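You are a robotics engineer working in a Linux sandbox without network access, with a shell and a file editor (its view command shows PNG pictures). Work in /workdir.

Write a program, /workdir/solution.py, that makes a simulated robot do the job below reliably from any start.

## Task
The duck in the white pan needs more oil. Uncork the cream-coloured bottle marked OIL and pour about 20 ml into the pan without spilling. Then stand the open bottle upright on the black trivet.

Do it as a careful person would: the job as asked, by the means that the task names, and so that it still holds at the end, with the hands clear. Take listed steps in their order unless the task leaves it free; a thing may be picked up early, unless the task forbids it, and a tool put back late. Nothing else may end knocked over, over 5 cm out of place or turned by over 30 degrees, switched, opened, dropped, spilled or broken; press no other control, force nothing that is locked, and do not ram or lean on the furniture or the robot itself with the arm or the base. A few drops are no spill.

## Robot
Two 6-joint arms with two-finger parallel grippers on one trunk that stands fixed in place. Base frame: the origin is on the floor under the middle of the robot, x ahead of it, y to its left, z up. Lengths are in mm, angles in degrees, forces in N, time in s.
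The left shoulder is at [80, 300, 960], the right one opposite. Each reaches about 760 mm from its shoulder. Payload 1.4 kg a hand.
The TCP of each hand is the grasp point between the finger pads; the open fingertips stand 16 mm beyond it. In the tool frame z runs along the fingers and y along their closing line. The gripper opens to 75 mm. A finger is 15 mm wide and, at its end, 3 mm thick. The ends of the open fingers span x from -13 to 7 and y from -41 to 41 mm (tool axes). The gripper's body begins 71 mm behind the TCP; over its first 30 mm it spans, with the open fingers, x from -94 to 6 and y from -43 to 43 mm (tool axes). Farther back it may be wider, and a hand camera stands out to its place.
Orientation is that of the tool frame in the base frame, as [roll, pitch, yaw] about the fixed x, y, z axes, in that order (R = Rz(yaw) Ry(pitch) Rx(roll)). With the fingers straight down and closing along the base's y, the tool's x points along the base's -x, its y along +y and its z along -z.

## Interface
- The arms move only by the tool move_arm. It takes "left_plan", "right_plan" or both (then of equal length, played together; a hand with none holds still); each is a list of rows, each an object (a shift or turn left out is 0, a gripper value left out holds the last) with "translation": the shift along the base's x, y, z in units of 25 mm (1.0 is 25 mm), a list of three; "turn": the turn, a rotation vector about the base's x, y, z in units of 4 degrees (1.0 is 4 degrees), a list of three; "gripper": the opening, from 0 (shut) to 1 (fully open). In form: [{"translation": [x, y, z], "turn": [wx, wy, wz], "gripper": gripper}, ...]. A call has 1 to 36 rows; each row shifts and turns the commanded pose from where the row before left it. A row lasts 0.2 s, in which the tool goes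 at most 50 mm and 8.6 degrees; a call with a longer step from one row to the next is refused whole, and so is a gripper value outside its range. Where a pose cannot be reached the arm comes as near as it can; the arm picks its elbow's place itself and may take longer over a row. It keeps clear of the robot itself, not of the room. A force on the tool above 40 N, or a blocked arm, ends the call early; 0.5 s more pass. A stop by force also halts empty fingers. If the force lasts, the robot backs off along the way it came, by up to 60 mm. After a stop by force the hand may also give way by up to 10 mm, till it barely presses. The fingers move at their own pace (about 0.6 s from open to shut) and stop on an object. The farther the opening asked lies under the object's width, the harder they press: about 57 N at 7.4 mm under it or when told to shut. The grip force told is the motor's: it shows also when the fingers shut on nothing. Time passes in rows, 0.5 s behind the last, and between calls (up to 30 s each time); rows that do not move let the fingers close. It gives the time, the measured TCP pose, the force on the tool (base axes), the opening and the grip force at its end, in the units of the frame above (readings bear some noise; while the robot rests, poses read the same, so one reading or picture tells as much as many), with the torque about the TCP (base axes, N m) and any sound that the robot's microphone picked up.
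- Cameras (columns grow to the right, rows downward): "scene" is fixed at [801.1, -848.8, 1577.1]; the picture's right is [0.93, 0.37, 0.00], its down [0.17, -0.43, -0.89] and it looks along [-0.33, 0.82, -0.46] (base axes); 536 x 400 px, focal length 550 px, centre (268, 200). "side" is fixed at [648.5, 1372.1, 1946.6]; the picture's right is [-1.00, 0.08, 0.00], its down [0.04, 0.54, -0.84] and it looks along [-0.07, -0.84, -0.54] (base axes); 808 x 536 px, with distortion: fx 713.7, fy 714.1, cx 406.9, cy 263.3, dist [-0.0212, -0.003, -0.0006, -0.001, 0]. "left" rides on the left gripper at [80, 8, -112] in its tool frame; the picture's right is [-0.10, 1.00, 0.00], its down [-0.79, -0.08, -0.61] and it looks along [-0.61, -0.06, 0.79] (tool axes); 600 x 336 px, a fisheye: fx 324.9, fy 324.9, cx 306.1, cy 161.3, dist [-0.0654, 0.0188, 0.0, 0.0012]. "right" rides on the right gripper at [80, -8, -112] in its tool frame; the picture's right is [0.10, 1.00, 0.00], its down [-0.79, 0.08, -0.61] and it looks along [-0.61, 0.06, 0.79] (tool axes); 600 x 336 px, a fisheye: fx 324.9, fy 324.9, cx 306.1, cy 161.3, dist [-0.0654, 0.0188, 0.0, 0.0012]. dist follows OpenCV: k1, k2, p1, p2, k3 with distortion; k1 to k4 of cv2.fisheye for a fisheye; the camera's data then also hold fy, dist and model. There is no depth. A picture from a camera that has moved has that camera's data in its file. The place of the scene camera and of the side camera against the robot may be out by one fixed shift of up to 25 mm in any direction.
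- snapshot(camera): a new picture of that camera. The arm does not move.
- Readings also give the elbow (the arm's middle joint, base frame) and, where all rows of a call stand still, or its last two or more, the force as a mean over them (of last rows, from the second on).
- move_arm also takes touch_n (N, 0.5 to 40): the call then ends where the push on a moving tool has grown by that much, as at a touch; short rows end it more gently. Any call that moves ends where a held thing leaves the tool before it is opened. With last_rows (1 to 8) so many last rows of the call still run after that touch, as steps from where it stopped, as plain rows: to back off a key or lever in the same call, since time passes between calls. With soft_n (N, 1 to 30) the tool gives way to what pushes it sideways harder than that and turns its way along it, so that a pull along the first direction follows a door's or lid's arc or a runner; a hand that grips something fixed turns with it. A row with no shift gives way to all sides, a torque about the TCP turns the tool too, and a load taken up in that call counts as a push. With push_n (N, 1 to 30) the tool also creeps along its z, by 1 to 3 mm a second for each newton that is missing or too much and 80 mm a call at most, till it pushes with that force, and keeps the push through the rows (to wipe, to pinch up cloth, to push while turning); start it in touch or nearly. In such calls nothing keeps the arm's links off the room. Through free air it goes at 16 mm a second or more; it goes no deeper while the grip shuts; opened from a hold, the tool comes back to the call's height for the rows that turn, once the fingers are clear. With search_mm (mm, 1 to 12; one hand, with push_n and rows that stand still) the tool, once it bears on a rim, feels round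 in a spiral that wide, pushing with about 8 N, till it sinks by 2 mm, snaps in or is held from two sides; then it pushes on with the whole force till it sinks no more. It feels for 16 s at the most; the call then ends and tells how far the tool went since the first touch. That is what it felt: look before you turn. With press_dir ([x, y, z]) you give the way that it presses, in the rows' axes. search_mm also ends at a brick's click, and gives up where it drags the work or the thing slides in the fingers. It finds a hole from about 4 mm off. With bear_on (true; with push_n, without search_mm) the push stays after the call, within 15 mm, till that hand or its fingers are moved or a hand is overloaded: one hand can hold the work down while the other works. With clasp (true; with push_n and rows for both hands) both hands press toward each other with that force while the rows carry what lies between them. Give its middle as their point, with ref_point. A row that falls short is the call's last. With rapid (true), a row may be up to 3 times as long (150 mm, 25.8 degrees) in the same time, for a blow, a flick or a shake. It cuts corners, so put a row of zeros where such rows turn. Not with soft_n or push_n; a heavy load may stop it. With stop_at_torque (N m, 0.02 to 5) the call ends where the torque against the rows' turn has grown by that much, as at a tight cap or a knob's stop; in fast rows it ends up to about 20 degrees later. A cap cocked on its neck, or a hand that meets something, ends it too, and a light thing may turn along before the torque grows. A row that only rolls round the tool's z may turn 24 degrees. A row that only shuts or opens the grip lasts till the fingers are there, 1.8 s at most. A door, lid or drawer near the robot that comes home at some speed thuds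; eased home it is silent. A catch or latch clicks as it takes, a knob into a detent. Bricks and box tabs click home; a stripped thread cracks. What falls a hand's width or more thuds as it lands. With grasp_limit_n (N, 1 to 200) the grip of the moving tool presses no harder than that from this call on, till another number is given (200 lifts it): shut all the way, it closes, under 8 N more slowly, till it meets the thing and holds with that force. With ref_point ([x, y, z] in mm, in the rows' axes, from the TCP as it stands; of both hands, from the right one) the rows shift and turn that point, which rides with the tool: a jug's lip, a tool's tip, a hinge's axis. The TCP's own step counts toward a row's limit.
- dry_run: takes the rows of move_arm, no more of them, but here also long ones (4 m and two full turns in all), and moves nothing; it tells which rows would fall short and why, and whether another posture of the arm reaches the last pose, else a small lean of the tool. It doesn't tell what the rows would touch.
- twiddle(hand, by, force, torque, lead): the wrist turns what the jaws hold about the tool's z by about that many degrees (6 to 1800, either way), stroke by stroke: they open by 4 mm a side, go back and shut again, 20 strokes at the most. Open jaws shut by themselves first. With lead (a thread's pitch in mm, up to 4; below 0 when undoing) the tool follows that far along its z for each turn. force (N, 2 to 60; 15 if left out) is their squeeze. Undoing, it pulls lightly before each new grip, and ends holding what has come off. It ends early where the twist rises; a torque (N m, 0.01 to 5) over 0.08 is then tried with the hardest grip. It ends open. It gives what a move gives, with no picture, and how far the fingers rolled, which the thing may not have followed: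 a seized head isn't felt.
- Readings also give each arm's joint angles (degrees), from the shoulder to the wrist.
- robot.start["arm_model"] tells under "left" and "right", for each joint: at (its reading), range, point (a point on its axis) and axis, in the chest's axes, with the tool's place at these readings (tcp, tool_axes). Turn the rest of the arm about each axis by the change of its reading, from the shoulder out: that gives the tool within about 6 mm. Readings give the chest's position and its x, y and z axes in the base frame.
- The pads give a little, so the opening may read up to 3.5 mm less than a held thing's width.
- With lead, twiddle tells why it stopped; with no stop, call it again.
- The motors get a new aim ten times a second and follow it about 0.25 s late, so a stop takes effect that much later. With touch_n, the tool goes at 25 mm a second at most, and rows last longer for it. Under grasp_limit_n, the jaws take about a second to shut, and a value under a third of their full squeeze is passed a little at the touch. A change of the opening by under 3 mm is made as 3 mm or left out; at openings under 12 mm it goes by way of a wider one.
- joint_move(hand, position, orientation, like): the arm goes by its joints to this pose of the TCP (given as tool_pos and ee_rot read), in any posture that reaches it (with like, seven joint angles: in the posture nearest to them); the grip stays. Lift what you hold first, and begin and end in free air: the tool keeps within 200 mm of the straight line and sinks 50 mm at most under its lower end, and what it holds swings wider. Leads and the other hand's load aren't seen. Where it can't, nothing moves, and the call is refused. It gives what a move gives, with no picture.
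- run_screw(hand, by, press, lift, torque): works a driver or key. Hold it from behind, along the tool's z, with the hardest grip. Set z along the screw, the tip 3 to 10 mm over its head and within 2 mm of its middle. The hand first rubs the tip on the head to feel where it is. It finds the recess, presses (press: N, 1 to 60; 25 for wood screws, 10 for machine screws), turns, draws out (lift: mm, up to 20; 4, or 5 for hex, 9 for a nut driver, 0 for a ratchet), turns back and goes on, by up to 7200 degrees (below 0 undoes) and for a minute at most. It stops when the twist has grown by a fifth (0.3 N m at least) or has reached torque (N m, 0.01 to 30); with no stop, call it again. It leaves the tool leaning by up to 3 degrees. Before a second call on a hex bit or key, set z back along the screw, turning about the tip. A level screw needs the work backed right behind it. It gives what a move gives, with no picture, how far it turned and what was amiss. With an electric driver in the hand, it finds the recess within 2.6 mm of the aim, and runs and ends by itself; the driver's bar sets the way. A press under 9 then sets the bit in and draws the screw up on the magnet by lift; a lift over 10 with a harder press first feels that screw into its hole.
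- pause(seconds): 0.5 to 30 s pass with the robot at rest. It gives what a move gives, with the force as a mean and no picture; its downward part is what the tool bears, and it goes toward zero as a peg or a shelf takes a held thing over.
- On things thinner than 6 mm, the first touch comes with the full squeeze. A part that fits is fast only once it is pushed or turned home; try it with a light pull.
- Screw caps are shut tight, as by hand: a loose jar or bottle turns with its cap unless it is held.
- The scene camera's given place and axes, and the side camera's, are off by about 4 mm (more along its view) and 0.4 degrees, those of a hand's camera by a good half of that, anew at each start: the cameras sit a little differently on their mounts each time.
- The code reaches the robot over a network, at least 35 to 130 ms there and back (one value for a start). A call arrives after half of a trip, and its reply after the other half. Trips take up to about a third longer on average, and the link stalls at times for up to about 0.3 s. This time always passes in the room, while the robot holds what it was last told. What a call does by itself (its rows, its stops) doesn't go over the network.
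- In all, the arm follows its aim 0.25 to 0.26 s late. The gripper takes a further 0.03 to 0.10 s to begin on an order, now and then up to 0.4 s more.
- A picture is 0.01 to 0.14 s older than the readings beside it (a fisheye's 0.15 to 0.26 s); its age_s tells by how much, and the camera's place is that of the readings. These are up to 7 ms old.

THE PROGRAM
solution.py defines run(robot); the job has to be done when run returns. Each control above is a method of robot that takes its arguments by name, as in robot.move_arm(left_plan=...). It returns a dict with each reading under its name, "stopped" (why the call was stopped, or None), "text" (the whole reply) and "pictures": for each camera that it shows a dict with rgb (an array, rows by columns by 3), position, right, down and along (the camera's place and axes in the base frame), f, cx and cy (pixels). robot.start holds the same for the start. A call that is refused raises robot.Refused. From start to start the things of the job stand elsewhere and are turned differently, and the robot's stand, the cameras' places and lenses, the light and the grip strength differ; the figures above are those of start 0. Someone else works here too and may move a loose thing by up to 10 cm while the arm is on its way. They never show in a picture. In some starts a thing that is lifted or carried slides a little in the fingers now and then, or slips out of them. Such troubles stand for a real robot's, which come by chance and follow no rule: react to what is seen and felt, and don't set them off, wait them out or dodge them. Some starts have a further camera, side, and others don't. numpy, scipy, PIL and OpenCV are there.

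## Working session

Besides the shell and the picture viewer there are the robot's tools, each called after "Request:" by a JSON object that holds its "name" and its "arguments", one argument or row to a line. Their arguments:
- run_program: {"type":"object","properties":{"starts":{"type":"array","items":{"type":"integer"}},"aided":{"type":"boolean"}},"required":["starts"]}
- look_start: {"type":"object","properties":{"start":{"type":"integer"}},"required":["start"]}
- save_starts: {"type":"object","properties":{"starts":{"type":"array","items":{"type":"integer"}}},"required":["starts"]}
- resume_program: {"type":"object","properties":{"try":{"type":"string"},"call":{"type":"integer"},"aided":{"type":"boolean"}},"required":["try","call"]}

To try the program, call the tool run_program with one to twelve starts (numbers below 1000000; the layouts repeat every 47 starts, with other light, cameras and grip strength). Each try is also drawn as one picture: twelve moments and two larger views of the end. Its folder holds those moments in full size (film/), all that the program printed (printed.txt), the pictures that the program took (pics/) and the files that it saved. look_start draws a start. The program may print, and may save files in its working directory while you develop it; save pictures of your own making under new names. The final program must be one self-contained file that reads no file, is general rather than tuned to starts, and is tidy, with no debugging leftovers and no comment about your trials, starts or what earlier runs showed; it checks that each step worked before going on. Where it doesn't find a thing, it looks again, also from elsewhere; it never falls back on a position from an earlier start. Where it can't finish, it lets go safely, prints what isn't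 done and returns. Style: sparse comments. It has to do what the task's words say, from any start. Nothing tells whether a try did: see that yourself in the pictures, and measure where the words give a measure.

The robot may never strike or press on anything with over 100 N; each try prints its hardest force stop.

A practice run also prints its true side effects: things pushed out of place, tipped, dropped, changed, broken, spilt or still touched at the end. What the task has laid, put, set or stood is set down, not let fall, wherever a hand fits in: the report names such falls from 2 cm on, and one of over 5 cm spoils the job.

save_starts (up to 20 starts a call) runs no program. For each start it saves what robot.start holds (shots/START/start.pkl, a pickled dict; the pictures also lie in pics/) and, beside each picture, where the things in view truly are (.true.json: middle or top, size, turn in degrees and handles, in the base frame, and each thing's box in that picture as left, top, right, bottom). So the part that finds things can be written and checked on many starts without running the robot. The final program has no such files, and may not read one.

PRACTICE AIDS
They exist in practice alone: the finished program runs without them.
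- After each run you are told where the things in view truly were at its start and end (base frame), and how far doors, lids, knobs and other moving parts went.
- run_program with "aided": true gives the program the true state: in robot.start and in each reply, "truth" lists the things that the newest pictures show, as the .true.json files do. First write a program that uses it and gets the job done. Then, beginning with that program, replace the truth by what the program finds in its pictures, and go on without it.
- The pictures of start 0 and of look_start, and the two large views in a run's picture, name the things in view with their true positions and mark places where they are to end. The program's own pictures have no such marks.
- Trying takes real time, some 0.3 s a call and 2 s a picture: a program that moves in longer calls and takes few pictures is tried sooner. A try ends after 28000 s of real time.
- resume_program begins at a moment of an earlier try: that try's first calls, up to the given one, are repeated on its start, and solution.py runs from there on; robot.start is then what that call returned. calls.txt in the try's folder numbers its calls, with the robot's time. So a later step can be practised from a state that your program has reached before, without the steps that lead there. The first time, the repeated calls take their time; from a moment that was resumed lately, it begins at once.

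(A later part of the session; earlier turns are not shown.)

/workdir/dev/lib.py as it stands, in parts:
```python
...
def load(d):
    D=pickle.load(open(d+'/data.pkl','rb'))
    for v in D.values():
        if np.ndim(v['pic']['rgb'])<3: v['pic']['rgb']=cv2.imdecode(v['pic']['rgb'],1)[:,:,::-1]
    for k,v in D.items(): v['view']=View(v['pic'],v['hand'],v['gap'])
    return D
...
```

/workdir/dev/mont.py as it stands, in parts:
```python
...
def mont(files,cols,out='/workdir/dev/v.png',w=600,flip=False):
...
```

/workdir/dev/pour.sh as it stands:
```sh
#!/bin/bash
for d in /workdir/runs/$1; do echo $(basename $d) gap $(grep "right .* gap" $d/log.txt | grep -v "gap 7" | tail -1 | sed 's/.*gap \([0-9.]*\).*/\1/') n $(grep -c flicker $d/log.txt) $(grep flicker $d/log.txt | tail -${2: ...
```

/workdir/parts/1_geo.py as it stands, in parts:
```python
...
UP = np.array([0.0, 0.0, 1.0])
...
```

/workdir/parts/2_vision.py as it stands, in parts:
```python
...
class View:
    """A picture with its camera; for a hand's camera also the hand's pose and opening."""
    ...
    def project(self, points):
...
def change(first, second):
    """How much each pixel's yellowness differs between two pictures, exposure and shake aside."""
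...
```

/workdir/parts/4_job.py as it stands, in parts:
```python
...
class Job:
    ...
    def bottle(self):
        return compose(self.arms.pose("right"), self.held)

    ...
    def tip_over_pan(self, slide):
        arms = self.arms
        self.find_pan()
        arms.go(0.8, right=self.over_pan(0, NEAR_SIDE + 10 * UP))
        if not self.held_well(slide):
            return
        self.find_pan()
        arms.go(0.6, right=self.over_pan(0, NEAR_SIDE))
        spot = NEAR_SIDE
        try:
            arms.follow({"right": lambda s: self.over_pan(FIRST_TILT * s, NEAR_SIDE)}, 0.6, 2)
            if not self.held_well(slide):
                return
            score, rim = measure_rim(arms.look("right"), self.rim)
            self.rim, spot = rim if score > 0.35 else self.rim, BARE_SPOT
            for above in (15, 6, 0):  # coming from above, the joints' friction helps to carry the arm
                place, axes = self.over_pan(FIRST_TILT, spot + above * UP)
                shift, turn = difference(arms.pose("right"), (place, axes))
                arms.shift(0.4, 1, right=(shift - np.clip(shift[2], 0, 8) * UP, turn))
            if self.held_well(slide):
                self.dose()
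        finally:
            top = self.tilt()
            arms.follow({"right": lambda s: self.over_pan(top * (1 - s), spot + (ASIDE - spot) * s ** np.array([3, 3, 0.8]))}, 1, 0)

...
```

Request:
{"name": "run_program", "arguments": {
  "starts": [141,143,144,146,147,151,153,157,142,152],
  "aided": true
}}

```text
start 141: the program ran to its end; ended at 128 s after 172 calls; force stops 0; side effects: oil is still touched; picture: runs/052_start141/film.png
truly, at the start (base frame, mm): oil bottle middle [420.0, -154.0, 976.0], turned 37.0 degrees; shallow casserole pan middle [770.0, -60.0, 934.0], turned -90.0 degrees; trivet top [430.0, 206.0, 918.0], turned -119.0 degrees; trivet middle [430.0, 206.0, 909.0], turned -119.0 degrees; cork stopper middle [420.0, -154.0, 1055.0], turned 37.0 degrees; top drawer unit drawer middle [640.0, 400.0, 777.0], slid to 0.0 (shut 0.0, open 635.0); slotted turner middle [758.0, 267.0, 916.0], turned -2.0 degrees; steel mixing bowl middle [715.0, 450.0, 950.0], turned -90.0 degrees
truly, at the end (base frame, mm): oil bottle middle [509.0, -247.0, 1151.0], turned 2.0 degrees; shallow casserole pan middle [770.0, -60.0, 934.0], turned -90.0 degrees; trivet top [430.0, 206.0, 918.0], turned -119.0 degrees; trivet middle [430.0, 206.0, 909.0], turned -119.0 degrees; right zone key middle [624.0, -200.0, 905.0], slid to -0.0 (shut 0.0, open 2.0); middle zone key middle [624.0, -145.0, 905.0], slid to -0.0 (shut 0.0, open 2.0); duck piece middle [680.0, -140.0, 921.0], turned -90.0 degrees; duck piece middle [704.0, -158.0, 924.0], turned -90.0 degrees; left zone key middle [624.0, -90.0, 905.0], slid to -0.0 (shut 0.0, open 2.0); cork stopper middle [479.0, 442.0, 912.0], turned -95.0 degrees; duck piece middle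 [665.0, -86.0, 921.0], turned -90.0 degrees; duck piece middle [690.0, -104.0, 923.0], turned -90.0 degrees; duck piece middle [704.0, -120.0, 920.0], turned -90.0 degrees; duck piece middle [728.0, -144.0, 922.0], turned -90.0 degrees; spoon rest middle [743.0, -275.0, 915.0], turned -89.0 degrees; duck piece middle [685.0, -57.0, 919.0], turned -90.0 degrees
truly, parts that move: top drawer unit drawer slides from 0 (shut) to 635 (open) mm: 0 at the start, 0 to 0 on the way, 0 at the end; right zone key slides from 0 (shut) to 2 (open) mm: -0 at the start, -0 to -0 on the way, -0 at the end; middle zone key slides from 0 (shut) to 2 (open) mm: -0 at the start, -0 to -0 on the way, -0 at the end; left zone key slides from 0 (shut) to 2 (open) mm: -0 at the start, -0 to -0 on the way, -0 at the end; plus key slides from 0 (shut) to 2 (open) mm: -0 at the start, -0 to -0 on the way, -0 at the end; minus key slides from 0 (shut) to 2 (open) mm: -0 at the start, -0 to -0 on the way, -0 at the end
excess 4.19 asked 3.90 gap 42.8 tilt 87.0 late 1.70

start 143: the program ran to its end; ended at 105 s after 99 calls; force stops 0; side effects: oil is still touched; picture: runs/052_start143/film.png
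truly, at the start (base frame, mm): oil bottle middle [441.0, -26.0, 976.0], turned 151.0 degrees; shallow casserole pan middle [770.0, -60.0, 934.0], turned -90.0 degrees; trivet top [417.0, 137.0, 918.0], turned 106.0 degrees; trivet middle [417.0, 137.0, 909.0], turned 106.0 degrees; cork stopper middle [441.0, -26.0, 1055.0], turned 151.0 degrees; hob power key middle [624.0, 60.0, 905.0], slid to -0.0 (shut 0.0, open 2.0); top drawer unit drawer middle [640.0, 400.0, 777.0], slid to 0.0 (shut 0.0, open 635.0); slotted turner middle [758.0, 267.0, 916.0], turned -2.0 degrees; steel mixing bowl middle [715.0, 450.0, 950.0], turned -90.0 degrees; minus key middle [624.0, 15.0, 905.0], slid to -0.0 (shut 0.0, open 2.0)
truly, at the end (base frame, mm): oil bottle middle [520.0, -247.0, 1154.0], turned 93.0 degrees; shallow casserole pan middle [770.0, -60.0, 934.0], turned -90.0 degrees; trivet top [417.0, 137.0, 918.0], turned 106.0 degrees; trivet middle [417.0, 137.0, 909.0], turned 106.0 degrees; right zone key middle [624.0, -200.0, 905.0], slid to -0.0 (shut 0.0, open 2.0); cork stopper middle [447.0, 344.0, 913.0], turned -88.0 degrees; middle zone key middle [624.0, -145.0, 905.0], slid to -0.0 (shut 0.0, open 2.0); duck piece middle [680.0, -140.0, 921.0], turned -90.0 degrees; duck piece middle [704.0, -158.0, 924.0], turned -90.0 degrees; left zone key middle [624.0, -90.0, 905.0], slid to -0.0 (shut 0.0, open 2.0); duck piece middle [665.0, -86.0, 921.0], turned -90.0 degrees; duck piece middle [720.0, -168.0, 921.0], turned -90.0 degrees; duck piece middle [690.0, -104.0, 923.0], turned -90.0 degrees; duck piece middle [704.0, -120.0, 920.0], turned -90.0 degrees; duck piece middle [728.0, -144.0, 922.0], turned -90.0 degrees; spoon rest middle [743.0,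 -275.0, 915.0], turned -89.0 degrees
truly, parts that move: hob power key slides from 0 (shut) to 2 (open) mm: -0 at the start, -0 to -0 on the way, -0 at the end; top drawer unit drawer slides from 0 (shut) to 635 (open) mm: 0 at the start, 0 to 0 on the way, 0 at the end; minus key slides from 0 (shut) to 2 (open) mm: -0 at the start, -0 to -0 on the way, -0 at the end; left zone key slides from 0 (shut) to 2 (open) mm: -0 at the start, -0 to -0 on the way, -0 at the end; middle zone key slides from 0 (shut) to 2 (open) mm: -0 at the start, -0 to -0 on the way, -0 at the end; plus key slides from 0 (shut) to 2 (open) mm: -0 at the start, -0 to -0 on the way, -0 at the end; right zone key slides from 0 (shut) to 2 (open) mm: -0 at the start, -0 to -0 on the way, -0 at the end
excess 4.18 asked 4.59 gap 48.5 tilt 82.6 late 2.10

start 144: the program ran to its end; ended at 188 s after 246 calls; force stops 0; side effects: spilled 16 ml or g; oil is still touched; something was spilt; picture: runs/052_start144/film.png
truly, at the start (base frame, mm): oil bottle middle [480.0, -133.0, 976.0], turned 20.0 degrees; shallow casserole pan middle [770.0, -60.0, 934.0], turned -90.0 degrees; trivet top [421.0, 147.0, 918.0], turned -53.0 degrees; trivet middle [421.0, 147.0, 909.0], turned -53.0 degrees; cork stopper middle [480.0, -133.0, 1055.0], turned 20.0 degrees; hob power key middle [624.0, 60.0, 905.0], slid to -0.0 (shut 0.0, open 2.0); top drawer unit drawer middle [640.0, 400.0, 777.0], slid to 0.0 (shut 0.0, open 635.0); slotted turner middle [758.0, 267.0, 916.0], turned -2.0 degrees; steel mixing bowl middle [715.0, 450.0, 950.0], turned -90.0 degrees; minus key middle [624.0, 15.0, 905.0], slid to -0.0 (shut 0.0, open 2.0)
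truly, at the end (base frame, mm): oil bottle middle [520.0, -253.0, 1153.0], turned 4.0 degrees; shallow casserole pan middle [770.0, -60.0, 934.0], turned -90.0 degrees; trivet top [421.0, 147.0, 918.0], turned -53.0 degrees; trivet middle [421.0, 147.0, 909.0], turned -53.0 degrees; cork stopper middle [435.0, 348.0, 913.0], turned -173.0 degrees; right zone key middle [624.0, -200.0, 905.0], slid to -0.0 (shut 0.0, open 2.0); middle zone key middle [624.0, -145.0, 905.0], slid to -0.0 (shut 0.0, open 2.0); duck piece middle [680.0, -140.0, 921.0], turned -90.0 degrees; duck piece middle [704.0, -158.0, 924.0], turned -90.0 degrees; left zone key middle [624.0, -90.0, 905.0], slid to -0.0 (shut 0.0, open 2.0); duck piece middle [720.0, -168.0, 921.0], turned -90.0 degrees; duck piece middle [665.0, -86.0, 921.0], turned -90.0 degrees; duck piece middle [690.0, -104.0, 923.0], turned -90.0 degrees; duck piece middle [704.0, -120.0, 920.0], turned -90.0 degrees; duck piece middle [728.0, -144.0, 922.0], turned -90.0 degrees; spoon rest middle [743.0, -275.0, 915.0], turned -89.0 degrees
truly, parts that move: hob power key slides from 0 (shut) to 2 (open) mm: -0 at the start, -0 to -0 on the way, -0 at the end; top drawer unit drawer slides from 0 (shut) to 635 (open) mm: 0 at the start, 0 to 0 on the way, 0 at the end; minus key slides from 0 (shut) to 2 (open) mm: -0 at the start, -0 to -0 on the way, -0 at the end; right zone key slides from 0 (shut) to 2 (open) mm: -0 at the start, -0 to -0 on the way, -0 at the end; middle zone key slides from 0 (shut) to 2 (open) mm: -0 at the start, -0 to -0 on the way, -0 at the end; left zone key slides from 0 (shut) to 2 (open) mm: -0 at the start, -0 to -0 on the way, -0 at the end; plus key slides from 0 (shut) to 2 (open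) mm: -0 at the start, -0 to -0 on the way, -0 at the end
excess 3.56 asked 3.72 gap 42.6 tilt 91.6 late 2.20

start 146: the program ran to its end; ended at 127 s after 160 calls; force stops 0; side effects: spilled 15 ml or g; oil is still touched; something was spilt; picture: runs/052_start146/film.png
truly, at the start (base frame, mm): oil bottle middle [514.0, -132.0, 976.0], turned 63.0 degrees; shallow casserole pan middle [770.0, -60.0, 934.0], turned -90.0 degrees; trivet top [460.0, 27.0, 918.0], turned -108.0 degrees; trivet middle [460.0, 27.0, 909.0], turned -108.0 degrees; hob power key middle [624.0, 60.0, 905.0], slid to -0.0 (shut 0.0, open 2.0); cork stopper middle [514.0, -132.0, 1055.0], turned 63.0 degrees; top drawer unit drawer middle [640.0, 400.0, 777.0], slid to 0.0 (shut 0.0, open 635.0); slotted turner middle [758.0, 267.0, 916.0], turned -2.0 degrees; minus key middle [624.0, 15.0, 905.0], slid to -0.0 (shut 0.0, open 2.0); steel mixing bowl middle [715.0, 450.0, 950.0], turned -90.0 degrees
truly, at the end (base frame, mm): oil bottle middle [520.0, -252.0, 1158.0], turned 2.0 degrees; shallow casserole pan middle [770.0, -60.0, 934.0], turned -90.0 degrees; trivet top [460.0, 27.0, 918.0], turned -108.0 degrees; cork stopper middle [484.0, 233.0, 913.0], turned 172.0 degrees; right zone key middle [624.0, -200.0, 905.0], slid to -0.0 (shut 0.0, open 2.0); trivet middle [460.0, 27.0, 909.0], turned -108.0 degrees; middle zone key middle [624.0, -145.0, 905.0], slid to -0.0 (shut 0.0, open 2.0); duck piece middle [680.0, -140.0, 921.0], turned -90.0 degrees; duck piece middle [704.0, -158.0, 924.0], turned -90.0 degrees; left zone key middle [624.0, -90.0, 905.0], slid to -0.0 (shut 0.0, open 2.0); duck piece middle [720.0, -168.0, 921.0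], turned -90.0 degrees; duck piece middle [665.0, -86.0, 921.0], turned -90.0 degrees; duck piece middle [690.0, -104.0, 923.0], turned -90.0 degrees; duck piece middle [704.0, -120.0, 920.0], turned -90.0 degrees; duck piece middle [728.0, -144.0, 922.0], turned -90.0 degrees; spoon rest middle [743.0, -275.0, 915.0], turned -89.0 degrees
truly, parts that move: hob power key slides from 0 (shut) to 2 (open) mm: -0 at the start, -0 to -0 on the way, -0 at the end; top drawer unit drawer slides from 0 (shut) to 635 (open) mm: 0 at the start, 0 to 0 on the way, 0 at the end; minus key slides from 0 (shut) to 2 (open) mm: -0 at the start, -0 to -0 on the way, -0 at the end; right zone key slides from 0 (shut) to 2 (open) mm: -0 at the start, -0 to -0 on the way, -0 at the end; middle zone key slides from 0 (shut) to 2 (open) mm: -0 at the start, -0 to -0 on the way, -0 at the end; plus key slides from 0 (shut) to 2 (open) mm: -0 at the start, -0 to -0 on the way, -0 at the end; left zone key slides from 0 (shut) to 2 (open) mm: -0 at the start, -0 to -0 on the way, -0 at the end
excess 3.35 asked 3.76 gap 42.7 tilt 86.9 late 1.90

start 147: the program ran to its end; ended at 133 s after 175 calls; force stops 0; side effects: spilled 18 ml or g; oil is still touched; something was spilt; picture: runs/052_start147/film.png
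truly, at the start (base frame, mm): oil bottle middle [397.0, -158.0, 976.0], turned -64.0 degrees; shallow casserole pan middle [770.0, -60.0, 934.0], turned -90.0 degrees; trivet top [426.0, 28.0, 918.0], turned 129.0 degrees; trivet middle [426.0, 28.0, 909.0], turned 129.0 degrees; cork stopper middle [397.0, -158.0, 1055.0], turned -64.0 degrees; hob power key middle [624.0, 60.0, 905.0], slid to -0.0 (shut 0.0, open 2.0); top drawer unit drawer middle [640.0, 400.0, 777.0], slid to 0.0 (shut 0.0, open 635.0); slotted turner middle [758.0, 267.0, 916.0], turned -2.0 degrees; minus key middle [624.0, 15.0, 905.0], slid to -0.0 (shut 0.0, open 2.0); steel mixing bowl middle [715.0, 450.0, 950.0], turned -90.0 degrees
truly, at the end (base frame, mm): oil bottle middle [518.0, -246.0, 1166.0], turned -87.0 degrees; shallow casserole pan middle [770.0, -60.0, 934.0], turned -90.0 degrees; trivet top [426.0, 28.0, 918.0], turned 129.0 degrees; cork stopper middle [444.0, 237.0, 913.0], turned 79.0 degrees; trivet middle [426.0, 28.0, 909.0], turned 129.0 degrees; right zone key middle [624.0, -200.0, 905.0], slid to -0.0 (shut 0.0, open 2.0); middle zone key middle [624.0, -145.0, 905.0], slid to -0.0 (shut 0.0, open 2.0); duck piece middle [680.0, -140.0, 921.0], turned -90.0 degrees; duck piece middle [704.0, -158.0, 924.0], turned -90.0 degrees; left zone key middle [624.0, -90.0, 905.0], slid to -0.0 (shut 0.0, open 2.0); duck piece middle [720.0, -168.0, 921.0], turned -90.0 degrees; duck piece middle [665.0, -86.0, 921.0], turned -90.0 degrees; duck piece middle [690.0, -104.0, 923.0], turned -90.0 degrees; duck piece middle [704.0, -120.0, 920.0], turned -90.0 degrees; duck piece middle [728.0, -144.0, 922.0], turned -90.0 degrees; spoon rest middle [743.0, -275.0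, 915.0], turned -89.0 degrees
truly, parts that move: hob power key slides from 0 (shut) to 2 (open) mm: -0 at the start, -0 to -0 on the way, -0 at the end; top drawer unit drawer slides from 0 (shut) to 635 (open) mm: 0 at the start, 0 to 0 on the way, 0 at the end; minus key slides from 0 (shut) to 2 (open) mm: -0 at the start, -0 to -0 on the way, -0 at the end; right zone key slides from 0 (shut) to 2 (open) mm: -0 at the start, -0 to -0 on the way, -0 at the end; middle zone key slides from 0 (shut) to 2 (open) mm: -0 at the start, -0 to -0 on the way, -0 at the end; left zone key slides from 0 (shut) to 2 (open) mm: -0 at the start, -0 to -0 on the way, -0 at the end; plus key slides from 0 (shut) to 2 (open) mm: -0 at the start, -0 to -0 on the way, -0 at the end
excess 3.78 asked 3.80 gap 48.4 tilt 88.6 late 1.80

start 151: the program ran to its end; ended at 144 s after 195 calls; force stops 0; side effects: spilled 19 ml or g; oil is still touched; something was spilt; picture: runs/052_start151/film.png
truly, at the start (base frame, mm): oil bottle middle [514.0, -119.0, 976.0], turned 45.0 degrees; shallow casserole pan middle [770.0, -60.0, 934.0], turned -90.0 degrees; trivet top [430.0, 80.0, 918.0], turned -90.0 degrees; trivet middle [430.0, 80.0, 909.0], turned -90.0 degrees; hob power key middle [624.0, 60.0, 905.0], slid to -0.0 (shut 0.0, open 2.0); cork stopper middle [514.0, -119.0, 1055.0], turned 45.0 degrees; top drawer unit drawer middle [640.0, 400.0, 777.0], slid to 0.0 (shut 0.0, open 635.0); slotted turner middle [758.0, 267.0, 916.0], turned -2.0 degrees; steel mixing bowl middle [715.0, 450.0, 950.0], turned -90.0 degrees; minus key middle [624.0, 15.0, 905.0], slid to -0.0 (shut 0.0, open 2.0)
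truly, at the end (base frame, mm): oil bottle middle [528.0, -252.0, 1158.0], turned 4.0 degrees; shallow casserole pan middle [770.0, -60.0, 934.0], turned -90.0 degrees; trivet top [430.0, 80.0, 918.0], turned -90.0 degrees; cork stopper middle [451.0, 273.0, 913.0], turned 178.0 degrees; trivet middle [430.0, 80.0, 909.0], turned -90.0 degrees; right zone key middle [624.0, -200.0, 905.0], slid to -0.0 (shut 0.0, open 2.0); middle zone key middle [624.0, -145.0, 905.0], slid to -0.0 (shut 0.0, open 2.0); duck piece middle [680.0, -140.0, 921.0], turned -90.0 degrees; duck piece middle [704.0, -158.0, 924.0], turned -90.0 degrees; left zone key middle [624.0, -90.0, 905.0], slid to -0.0 (shut 0.0, open 2.0); duck piece middle [720.0, -168.0, 921.0], turned -90.0 degrees; duck piece middle [665.0, -86.0, 921.0], turned -90.0 degrees; duck piece middle [690.0, -104.0, 923.0], turned -90.0 degrees; duck piece middle [704.0, -120.0, 920.0], turned -90.0 degrees; duck piece middle [728.0, -144.0, 922.0], turned -90.0 degrees; spoon rest middle [743.0, -275.0, 915.0], turned -89.0 degrees
truly, parts that move: hob power key slides from 0 (shut) to 2 (open) mm: -0 at the start, -0 to -0 on the way, -0 at the end; top drawer unit drawer slides from 0 (shut) to 635 (open) mm: 0 at the start, 0 to 0 on the way, 0 at the end; minus key slides from 0 (shut) to 2 (open) mm: -0 at the start, -0 to -0 on the way, -0 at the end; right zone key slides from 0 (shut) to 2 (open) mm: -0 at the start, -0 to -0 on the way, -0 at the end; middle zone key slides from 0 (shut) to 2 (open) mm: -0 at the start, -0 to -0 on the way, -0 at the end; left zone key slides from 0 (shut) to 2 (open) mm: -0 at the start, -0 to -0 on the way, -0 at the end; plus key slides from 0 (shut) to 2 (open) mm: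 -0 at the start, -0 to -0 on the way, -0 at the end
excess 4.22 asked 4.39 gap 42.6 tilt 89.8 late 2.00

start 153: the program ran to its end; ended at 140 s after 198 calls; force stops 0; side effects: spilled 14 ml or g; oil is still touched; something was spilt; picture: runs/052_start153/film.png
truly, at the start (base frame, mm): oil bottle middle [441.0, -158.0, 976.0], turned -95.0 degrees; shallow casserole pan middle [770.0, -60.0, 934.0], turned -90.0 degrees; trivet top [456.0, 154.0, 918.0], turned 66.0 degrees; trivet middle [456.0, 154.0, 909.0], turned 66.0 degrees; cork stopper middle [441.0, -158.0, 1055.0], turned -95.0 degrees; hob power key middle [624.0, 60.0, 905.0], slid to -0.0 (shut 0.0, open 2.0); top drawer unit drawer middle [640.0, 400.0, 777.0], slid to 0.0 (shut 0.0, open 635.0); slotted turner middle [758.0, 267.0, 916.0], turned -2.0 degrees; steel mixing bowl middle [715.0, 450.0, 950.0], turned -90.0 degrees; minus key middle [624.0, 15.0, 905.0], slid to -0.0 (shut 0.0, open 2.0)
truly, at the end (base frame, mm): oil bottle middle [520.0, -245.0, 1164.0], turned -86.0 degrees; shallow casserole pan middle [770.0, -60.0, 934.0], turned -90.0 degrees; trivet top [456.0, 154.0, 918.0], turned 66.0 degrees; trivet middle [456.0, 154.0, 909.0], turned 66.0 degrees; right zone key middle [624.0, -200.0, 905.0], slid to -0.0 (shut 0.0, open 2.0); cork stopper middle [490.0, 363.0, 913.0], turned 99.0 degrees; middle zone key middle [624.0, -145.0, 905.0], slid to -0.0 (shut 0.0, open 2.0); duck piece middle [680.0, -140.0, 921.0], turned -90.0 degrees; duck piece middle [704.0, -158.0, 924.0], turned -90.0 degrees; left zone key middle [624.0, -90.0, 905.0], slid to -0.0 (shut 0.0, open 2.0); duck piece middle [665.0, -86.0, 921.0], turned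 -90.0 degrees; duck piece middle [720.0, -168.0, 921.0], turned -90.0 degrees; duck piece middle [690.0, -104.0, 923.0], turned -90.0 degrees; duck piece middle [704.0, -120.0, 920.0], turned -90.0 degrees; duck piece middle [728.0, -144.0, 922.0], turned -90.0 degrees; spoon rest middle [743.0, -275.0, 915.0], turned -89.0 degrees
truly, parts that move: hob power key slides from 0 (shut) to 2 (open) mm: -0 at the start, -0 to -0 on the way, -0 at the end; top drawer unit drawer slides from 0 (shut) to 635 (open) mm: 0 at the start, 0 to 0 on the way, 0 at the end; minus key slides from 0 (shut) to 2 (open) mm: -0 at the start, -0 to -0 on the way, -0 at the end; right zone key slides from 0 (shut) to 2 (open) mm: -0 at the start, -0 to -0 on the way, -0 at the end; middle zone key slides from 0 (shut) to 2 (open) mm: -0 at the start, -0 to -0 on the way, -0 at the end; left zone key slides from 0 (shut) to 2 (open) mm: -0 at the start, -0 to -0 on the way, -0 at the end; plus key slides from 0 (shut) to 2 (open) mm: -0 at the start, -0 to -0 on the way, -0 at the end
excess 3.58 asked 3.86 gap 48.6 tilt 88.5 late 1.70

start 157: the program ran to its end; ended at 17 s after 15 calls; force stops 0; side effects: none; picture: runs/052_start157/film.png
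truly, at the start (base frame, mm): oil bottle middle [502.0, -92.0, 976.0], turned 103.0 degrees; shallow casserole pan middle [770.0, -60.0, 934.0], turned -90.0 degrees; trivet top [438.0, 88.0, 918.0], turned -78.0 degrees; trivet middle [438.0, 88.0, 909.0], turned -78.0 degrees; hob power key middle [624.0, 60.0, 905.0], slid to -0.0 (shut 0.0, open 2.0); top drawer unit drawer middle [640.0, 400.0, 777.0], slid to 0.0 (shut 0.0, open 635.0); slotted turner middle [758.0, 267.0, 916.0], turned -2.0 degrees; steel mixing bowl middle [715.0, 450.0, 950.0], turned -90.0 degrees; cork stopper middle [502.0, -92.0, 1055.0], turned 103.0 degrees
truly, at the end (base frame, mm): oil bottle middle [502.0, -92.0, 976.0], turned 103.0 degrees; shallow casserole pan middle [770.0, -60.0, 934.0], turned -90.0 degrees; trivet top [438.0, 88.0, 918.0], turned -78.0 degrees; cork stopper middle [502.0, -92.0, 1055.0], turned 103.0 degrees; trivet middle [438.0, 88.0, 909.0], turned -78.0 degrees; right zone key middle [624.0, -200.0, 905.0], slid to -0.0 (shut 0.0, open 2.0); middle zone key middle [624.0, -145.0, 905.0], slid to -0.0 (shut 0.0, open 2.0); left zone key middle [624.0, -90.0, 905.0], slid to -0.0 (shut 0.0, open 2.0); plus key middle [624.0, -25.0, 905.0], slid to -0.0 (shut 0.0, open 2.0); duck piece middle [665.0, -86.0, 921.0], turned -90.0 degrees; minus key middle [624.0, 15.0, 905.0], slid to -0.0 (shut 0.0, open 2.0); duck piece middle [690.0, -104.0, 923.0], turned -90.0 degrees; duck piece middle [704.0, -158.0, 924.0], turned -90.0 degrees; duck piece middle [685.0, -57.0, 919.0], turned -90.0 degrees; duck piece middle [704.0, -120.0, 920.0], turned -90.0 degrees; duck piece middle [668.0, 4.0, 924.0], turned -90.0 degrees
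truly, parts that move: hob power key slides from 0 (shut) to 2 (open) mm: -0 at the start, -0 to -0 on the way, -0 at the end; top drawer unit drawer slides from 0 (shut) to 635 (open) mm: 0 at the start, 0 to 0 on the way, 0 at the end; middle zone key slides from 0 (shut) to 2 (open) mm: -0 at the start, -0 to -0 on the way, -0 at the end; right zone key slides from 0 (shut) to 2 (open) mm: -0 at the start, -0 to -0 on the way, -0 at the end; left zone key slides from 0 (shut) to 2 (open) mm: -0 at the start, -0 to -0 on the way, -0 at the end; plus key slides from 0 (shut) to 2 (open) mm: -0 at the start, -0 to -0 on the way, -0 at the end; minus key slides from 0 (shut) to 2 (open) mm: -0 at the start, -0 to -0 on the way, -0 at the end
Not done: uncork the bottle, pour the oil, stand the bottle on the trivet (the bottle was not found).

start 142: the program ran to its end; ended at 170 s after 220 calls; force stops 0; side effects: spilled 18 ml or g; oil is still touched; something was spilt; picture: runs/052_start142/film.png
truly, at the start (base frame, mm): oil bottle middle [414.0, -125.0, 976.0], turned -96.0 degrees; shallow casserole pan middle [770.0, -110.0, 934.0], turned -90.0 degrees; trivet top [418.0, 130.0, 918.0], turned 164.0 degrees; trivet middle [418.0, 130.0, 909.0], turned 164.0 degrees; cork stopper middle [414.0, -125.0, 1055.0], turned -96.0 degrees; top drawer unit drawer middle [640.0, 350.0, 777.0], slid to 0.0 (shut 0.0, open 635.0); steel mixing bowl middle [715.0, 400.0, 950.0], turned -90.0 degrees; slotted turner middle [758.0, 217.0, 916.0], turned -2.0 degrees; hob power key middle [624.0, 10.0, 905.0], slid to -0.0 (shut 0.0, open 2.0)
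truly, at the end (base frame, mm): oil bottle middle [511.0, -255.0, 1156.0], turned -90.0 degrees; shallow casserole pan middle [770.0, -110.0, 934.0], turned -90.0 degrees; trivet top [418.0, 130.0, 918.0], turned 164.0 degrees; right zone key middle [624.0, -250.0, 905.0], slid to -0.0 (shut 0.0, open 2.0); middle zone key middle [624.0, -195.0, 905.0], slid to -0.0 (shut 0.0, open 2.0); trivet middle [418.0, 130.0, 909.0], turned 164.0 degrees; cork stopper middle [426.0, 338.0, 913.0], turned 95.0 degrees; duck piece middle [680.0, -190.0, 921.0], turned -90.0 degrees; left zone key middle [624.0, -140.0, 905.0], slid to -0.0 (shut 0.0, open 2.0); duck piece middle [665.0, -136.0, 921.0], turned -90.0 degrees; duck piece middle [704.0, -208.0, 924.0], turned -90.0 degrees; duck piece middle [690.0, -154.0, 923.0], turned -90.0 degrees; duck piece middle [704.0, -170.0, 920.0], turned -90.0 degrees; duck piece middle [720.0, -218.0, 921.0], turned -90.0 degrees; plus key middle [624.0, -75.0, 905.0], slid to -0.0 (shut 0.0, open 2.0); duck piece middle [685.0, -107.0, 919.0], turned -90.0 degrees
truly, parts that move: top drawer unit drawer slides from 0 (shut) to 635 (open) mm: 0 at the start, 0 to 0 on the way, 0 at the end; hob power key slides from 0 (shut) to 2 (open) mm: -0 at the start, -0 to -0 on the way, -0 at the end; middle zone key slides from 0 (shut) to 2 (open) mm: -0 at the start, -0 to -0 on the way, -0 at the end; left zone key slides from 0 (shut) to 2 (open) mm: -0 at the start, -0 to -0 on the way, -0 at the end; right zone key slides from 0 (shut) to 2 (open) mm: -0 at the start, -0 to -0 on the way, -0 at the end; plus key slides from 0 (shut) to 2 (open) mm: -0 at the start, -0 to -0 on the way, -0 at the end; minus key slides from 0 (shut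) to 2 (open) mm: -0 at the start, -0 to -0 on the way, -0 at the end
excess 4.70 asked 5.05 gap 48.6 tilt 90.2 late 1.80

start 152: the program ran to its end; ended at 208 s after 322 calls; force stops 0; side effects: spilled 79 ml or g; something was spilt; picture: runs/052_start152/film.png
truly, at the start (base frame, mm): oil bottle middle [402.0, -116.0, 976.0], turned -17.0 degrees; shallow casserole pan middle [770.0, -160.0, 934.0], turned -90.0 degrees; trivet top [435.0, 53.0, 918.0], turned 162.0 degrees; trivet middle [435.0, 53.0, 909.0], turned 162.0 degrees; cork stopper middle [402.0, -116.0, 1055.0], turned -17.0 degrees; steel mixing bowl middle [715.0, 350.0, 950.0], turned -90.0 degrees; top drawer unit drawer middle [640.0, 300.0, 777.0], slid to 0.0 (shut 0.0, open 635.0); right zone key middle [624.0, -300.0, 905.0], slid to -0.0 (shut 0.0, open 2.0)
truly, at the end (base frame, mm): oil bottle middle [413.0, -113.0, 976.0], turned 29.0 degrees; shallow casserole pan middle [770.0, -160.0, 934.0], turned -90.0 degrees; trivet top [435.0, 53.0, 918.0], turned 162.0 degrees; cork stopper middle [464.0, 269.0, 913.0], turned 175.0 degrees; trivet middle [435.0, 53.0, 909.0], turned 162.0 degrees; left zone key middle [624.0, -190.0, 905.0], slid to -0.0 (shut 0.0, open 2.0); plus key middle [624.0, -125.0, 905.0], slid to -0.0 (shut 0.0, open 2.0); minus key middle [624.0, -85.0, 905.0], slid to -0.0 (shut 0.0, open 2.0); middle zone key middle [624.0, -245.0, 905.0], slid to -0.0 (shut 0.0, open 2.0); hob power key middle [624.0, -40.0, 905.0], slid to -0.0 (shut 0.0, open 2.0); right zone key middle [624.0, -300.0, 905.0], slid to -0.0 (shut 0.0, open 2.0); duck piece middle [665.0, -186.0, 921.0], turned -90.0 degrees; duck piece middle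 [668.0, -96.0, 924.0], turned -90.0 degrees; duck piece middle [685.0, -157.0, 919.0], turned -90.0 degrees; duck piece middle [680.0, -240.0, 921.0], turned -90.0 degrees; duck piece middle [690.0, -204.0, 923.0], turned -90.0 degrees
truly, parts that move: top drawer unit drawer slides from 0 (shut) to 635 (open) mm: 0 at the start, 0 to 0 on the way, 0 at the end; right zone key slides from 0 (shut) to 2 (open) mm: -0 at the start, -0 to -0 on the way, -0 at the end; left zone key slides from 0 (shut) to 2 (open) mm: -0 at the start, -0 to -0 on the way, -0 at the end; middle zone key slides from 0 (shut) to 2 (open) mm: -0 at the start, -0 to -0 on the way, -0 at the end; plus key slides from 0 (shut) to 2 (open) mm: -0 at the start, -0 to -0 on the way, -0 at the end; minus key slides from 0 (shut) to 2 (open) mm: -0 at the start, -0 to -0 on the way, -0 at the end; hob power key slides from 0 (shut) to 2 (open) mm: -0 at the start, -0 to -0 on the way, -0 at the end
Not done: pour the oil, stand the bottle on the trivet (no oil came).
```

```bash
cd /workdir/dev; ./pour.sh '052*' 7; cut -c1-200 ../runs/052_start157/log.txt | head -40; grep flicker ../runs/052_start152/log.txt | sed 's/.*flicker \([0-9]*\).* tilt \([0-9.]*\) \(\[[0-9, ]*\]\).*/\1@\2\3/' | tr -d ' ' | tr '\n' ' '
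```

```text
052_start141 gap 42.8 n 15 61@79.9[2,3,1,4]81 66@79.9[2,1,2,13]81 71@80.6[3,2,2,2]81 76@81.0[4,3,7,1]82 81@81.1[6,7,5,4]82 86@81.1[5,6,9,3]82 91@85.3[2,8,10,20]86
052_start142 gap 48.6 n 19 86@81.2[1,1,1,1]82 91@81.5[2,6,1,2]83 96@82.2[1,2,2,2]83 101@82.5[1,1,1,1]84 106@82.9[1,2,1,1]84 111@83.6[8,8,12,4]85 116@88.3[19,18,26,28]89
052_start143 gap 48.5 n 4 17@80.7[1,2,1,1]78 23@80.8[1,5,2,5]78 28@80.8[5,4,4,2]78 33@85.0[9,3,5,3]82
052_start144 gap 42.6 n 25 116@86.5[3,3,2,2]85 121@87.1[2,2,3,2]85 126@87.4[2,2,3,3]86 131@88.0[3,2,3,3]86 136@88.3[3,2,3,2]86 141@88.9[13,34,34,2]87 146@92.5[76,58,39,56]90
052_start146 gap 42.7 n 14 54@77.2[1,2,2,2]84 59@77.6[2,1,1,2]84 64@78.0[1,2,3,2]85 69@78.7[2,1,2,1]85 74@79.0[10,2,1,1]86 79@79.6[14,14,13,6]86 84@82.4[36,29,30,20]89
052_start147 gap 48.4 n 16 65@85.3[2,3,2,2]83 70@85.8[2,2,2,2]84 75@86.5[2,2,3,2]84 80@86.9[21,3,2,2]85 85@87.2[2,2,2,2]85 90@87.7[18,26,37,23]86 95@91.5[106,65,46,44]89
052_start151 gap 42.6 n 20 84@86.3[2,3,2,3]85 89@86.6[2,2,2,3]86 94@87.0[2,3,2,3]86 99@87.7[2,2,2,2]87 104@87.7[2,2,2,2]87 109@88.5[34,11,17,5]88 114@92.7[18,59,53,25]92
052_start152 gap 42.6 n 38 175@95.6[2,1,2,2]95 180@96.3[2,2,2,2]96 185@96.6[17,18,19,2]96 190@101.1[1,1,2,2]100 196@101.6[1,1,2,1]101 201@101.7[6,9,25,36]101 206@106.2[2,2,2,2]105
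052_start153 gap 48.6 n 20 84@83.0[18,4,3,4]83 89@83.4[3,4,3,3]83 94@83.5[3,4,3,4]83 99@84.3[3,3,4,3]84 104@84.8[19,17,10,13]85 109@84.8[32,7,15,12]85 114@88.4[39,64,66,79]88
052_start157 gap n 0
   0.0 > uncork
   0.0 > secure
   0.0 > grip right 75
   1.2 < grip 74.900
   1.2 > take_bottle
   1.2 > find_bottle
   1.2 > survey
   1.2   see find_trivet 0 scene (0.924 [445.7  68.5 918. ]) true [438.0, 88.0, 909.0] -78.0 0
   1.2   see find_trivet 1 side (0.962 [438.4  74.2 918. ]) true [438.0, 88.0, 909.0] -78.0 0
   1.2   see find_pan 0 scene (0.904 [779.  -76.3 963. ]) true [770.0, -60.0, 934.0] -90.0 0
   1.2   see find_pan 1 side (0.885 [772.3 -71.2 963. ]) true [770.0, -60.0, 934.0] -90.0 0
   1.2   see search_bottle 0 scene (0.519 <[ 510.  -107.6  899.2] z[ 0.2 -0.3] h94>) true [502.0, -92.0, 976.0] 103.0 0
   1.2   see search_bottle 1 side (0.600 <[ 503.9 -103.4  900.6] z[0.1 0.2] h14>) true [502.0, -92.0, 976.0] 103.0 0
   1.2 < survey ([ 503.9 -103.4  900.6] [ 510.  -107.6  899.2])
   5.0      right 13/1 [ 370.9 -164.8 1106.9] head 24 pitch 58.4 gap 74.9 F [1.6, -0.8, 2.1] q [24.  1. 77. 71. 90. -0.] [-4.  1.  3.]
   5.0   see search_bottle 2 right (0.230 <[505.  -92.8 908.3] z[-4.8  1.9] h136>) true [502.0, -92.0, 976.0] 103.0 0
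   6.4      right 2/1 [ 371.  -165.2 1108.5] head 24 pitch 58.1 gap 74.9 F [-1.7, -0.6, -4.7] q [23.  1. 77. 71. 90.  0.] [-3. -0.  5.]
   6.4   see search_bottle 3 right (0.206 <[ 511.5 -224.1  902.4] z[2.3 2.5] h28>) true [502.0, -92.0, 976.0] 103.0 0
   8.4      right 5/1 [ 329.4 -201.1 1163.3] head 20 pitch 49.5 gap 74.9 F [-1.0, 1.6, -1.4] q [ 20. -12.  77.  74.  90.   0.] [-3. -1.  1.]
   8.4   see search_bottle 4 right (0.200 <[ 577.6 -223.4  898.6] z[-2.7  0.9] h43>) true [502.0, -92.0, 976.0] 103.0 0
  10.8      right 7/1 [ 353.5  -51.  1161.4] head 40 pitch 49.6 gap 74.9 F [-0.9, -2.8, -2.4] q [40.  9. 58. 73. 90.  0.] [ 0.  3. -0.]
  10.8   see search_bottle 5 right (0.211 <[496.5 -36.4 928.6] z[-1.2 -2.9] h-26>) true [502.0, -92.0, 976.0] 103.0 0
  14.1      right 11/1 [ 322.5 -326.7 1158.9] head -7 pitch 50.2 gap 74.9 F [1.1, 0.6, 1.2] q [ -5. -16.  81.  75.  91.   1.] [-1. -2.  0.]
  14.1   see search_bottle 6 right (0.729 <[ 511.8 -109.   896. ] z[-0.5  2.2] h101>) true [502.0, -92.0, 976.0] 103.0 0
  16.7      right 8/1 [ 369.9 -171.5 1110.8] head 22 pitch 58.1 gap 74.9 F [-1.1, -0.7, -0.8] q [22.  0. 77. 71. 90.  0.] [ 2.  1. -0.]
  16.7   see search_bottle 7 right (0.212 <[494.9 -96.6 909.1] z[-2.7  1.7] h57>) true [502.0, -92.0, 976.0] 103.0 0
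  16.7 > let_go
  16.7 < let_go None
18@78.7[2,7,4,3] 24@78.6[19,2,2,2] 29@78.7[3,2,3,2] 34@79.2[3,3,2,2] 39@79.8[2,3,3,4] 44@80.3[2,1,2,2] 49@80.8[2,2,2,2] 54@81.3[2,2,1,2] 59@81.6[2,2,2,2] 64@82.1[2,2,2,3] 69@82.6[1,2,2,2] 74@83.2[1,2,2,2] 79@83.7[2,1,6,2] 84@84.1[1,2,5,4] 89@84.6[2,3,2,2] 94@85.1[1,1,2,2] 99@85.4[2,2,2,2] 104@86.0[2,2,2,2] 109@86.4[2,2,1,2] 114@86.8[2,2,1,2] 119@87.4[2,2,2,2] 124@87.9[2,3,1,1] 129@88.4[2,2,2,10] 134@88.9[13,7,26,12] 139@92.6[2,2,2,2] 145@93.5[2,2,2,2] 150@94.0[12,12,2,2] 155@94.0[1,1,2,3] 160@94.0[1,1,2,7] 165@94.6[3,3,2,1] 170@95.3[3,2,2,1] 175@95.6[2,1,2,2] 180@96.3[2,2,2,2] 185@96.6[17,18,19,2] 190@101.1[1,1,2,2] 196@101.6[1,1,2,1] 201@101.7[6,9,25,36] 206@106.2[2,2,2,2] 
```

```bash
cd /workdir/dev; cat > t55.py <<'EOF'
from lib import *
D=load('/workdir/runs/052_start157')
ims=[]
for k,v in D.items():
    im=np.ascontiguousarray(v['view'].rgb[:,:,::-1].astype(np.uint8))
    if v['hand'] is not None: im=im[::-1,::-1].copy()
    ims.append(cv2.resize(im,(600,400)))
mont(ims[:6],3,w=600)
EOF
python t55.py
```

```text
(no output)
```

View /workdir/dev/v.png

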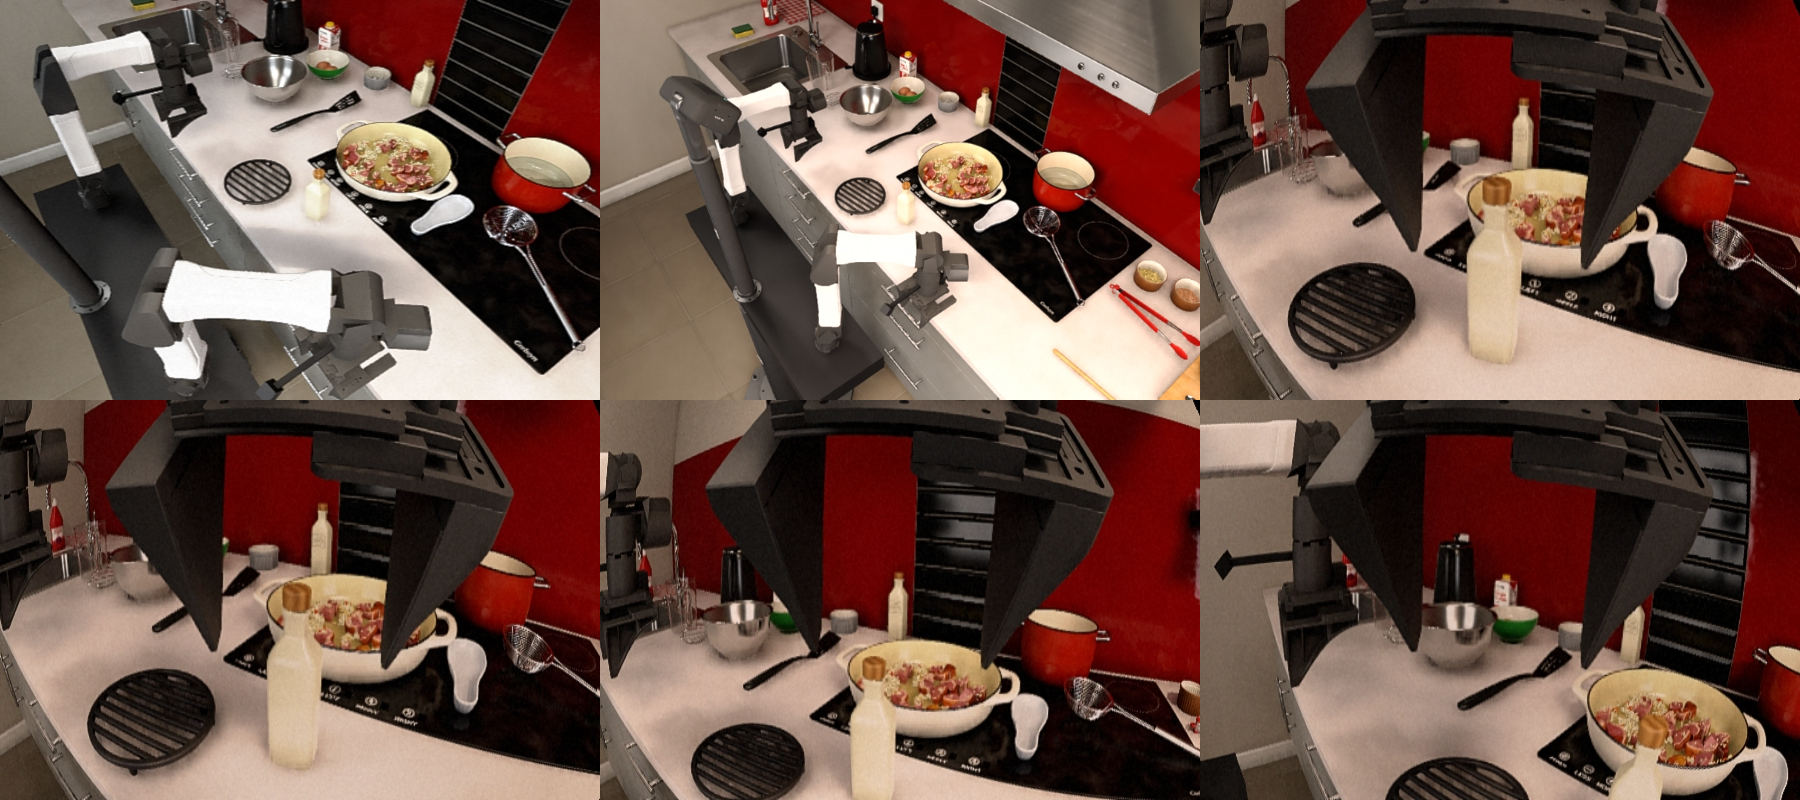

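```bash
cd /workdir/dev; cat > t56.py <<'EOF'
from lib import *
ims=[]
for spec in sys.argv[1:]:
    run,ks=spec.split(':'); D=pickle.load(open('/workdir/runs/'+run+'/data.pkl','rb'))
    def V(k):
        p=dict(D[k]['pic']); p['rgb']=cv2.imdecode(p['rgb'],1)[:,:,::-1]; return View(p,D[k]['hand'],D[k]['gap'])
    for k in map(int,ks.split(',')):
        a,b=V(k),V(k+1); bottle=D[k]['bottle']
        corners = np.array([bottle[0] + height * bottle[1][:, 2] - drop * UP for height, drop in ((122, 5), (160, 5), (164, 45), (122, 45))])
        px=a.project(corners); c=px.mean(0).astype(int)
        ch=np.clip(change(a.rgb,b.rgb)*16,0,255).astype(np.uint8)
        for im in (a.rgb[:,:,::-1].astype(np.uint8),cv2.cvtColor(ch,cv2.COLOR_GRAY2BGR)):
            im=np.ascontiguousarray(im); cv2.polylines(im,[px.astype(np.int32)],True,(0,255,0),1)
            im=cv2.getRectSubPix(im,(200,170),(float(c[0]),float(c[1]))); im=cv2.resize(im[::-1,::-1],(300,255)); cv2.putText(im,'%s %d'%(run[-3:],k),(3,15),0,0.5,(255,0,255),2); ims.append(im)
mont(ims,6,w=300)
EOF
python t56.py 052_start152:136,140,191,203 052_start141:82,88,94 052_start143:28,33
```

```text
(no output)
```

View /workdir/dev/v.png

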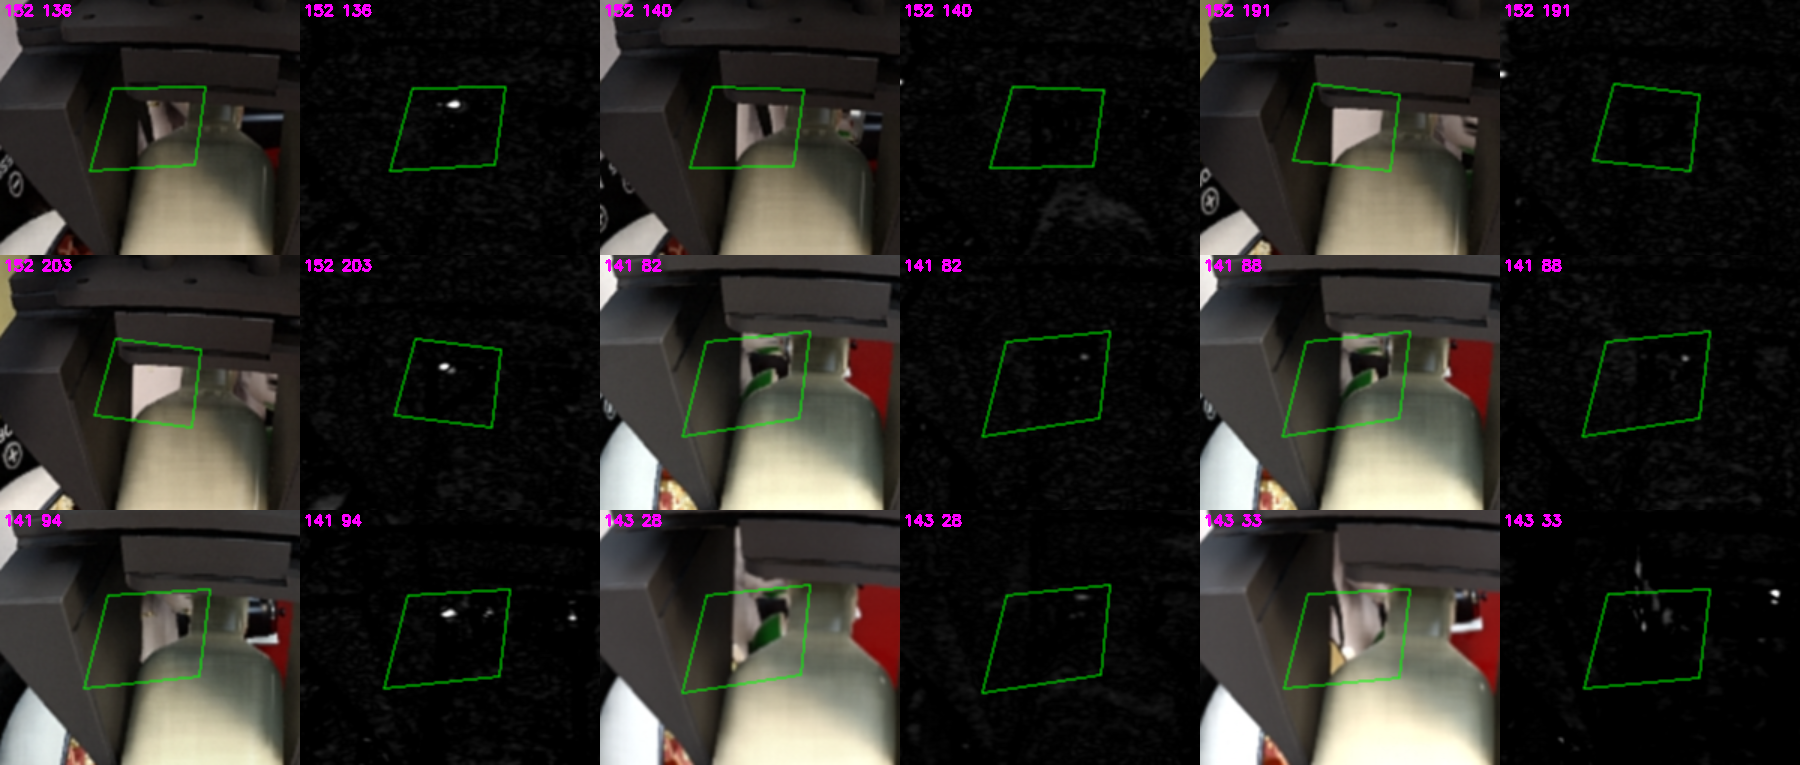

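```bash
cd /workdir/dev; cat > t57.py <<'EOF'
from lib import *
ims=[]
for d in sorted(sum([glob.glob('/workdir/runs/'+g) for g in sys.argv[1:]],[])):
    D=pickle.load(open(d+'/data.pkl','rb'))
    def V(k):
        p=dict(D[k]['pic']); p['rgb']=cv2.imdecode(p['rgb'],1)[:,:,::-1]; return View(p,D[k]['hand'],D[k]['gap'])
    K=sorted(set(v['first'] for v in D.values() if 'first' in v))
    rim=[c[2] for v in D.values() for c in v['calls'] if c[0]=='measure_rim'][-1][1]
    for j,k in enumerate((K[-2],K[-5],K[-2])):
        W=[V(k+i) for i in range(5)]; bottle=D[k]['bottle']
        lip=bottle[0]+152*bottle[1][:,2]
        px=W[0].project(np.array([lip-h*UP for h in np.linspace(0,lip[2]-rim[2]+54,8)]))
        ch=np.median([change(a.rgb,b.rgb) for a,b in zip(W,W[1:])],0)
        im=W[2].rgb[:,:,::-1].astype(np.uint8) if j==0 else cv2.cvtColor(np.clip(ch*20,0,255).astype(np.uint8),cv2.COLOR_GRAY2BGR)
        im=np.ascontiguousarray(im)
        for p in px: cv2.circle(im,tuple(int(x) for x in p),1,(0,255,0),-1)
        im=im[::-1,::-1][20:260,:320].copy(); cv2.putText(im,os.path.basename(d)+['',' dry',' wet'][j],(3,15),0,0.5,(255,0,255),2); ims.append(im)
mont(ims,6,w=320)
EOF
python t57.py '051_start10*' '051_start9[4-9]'
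```

```text
(no output)
```

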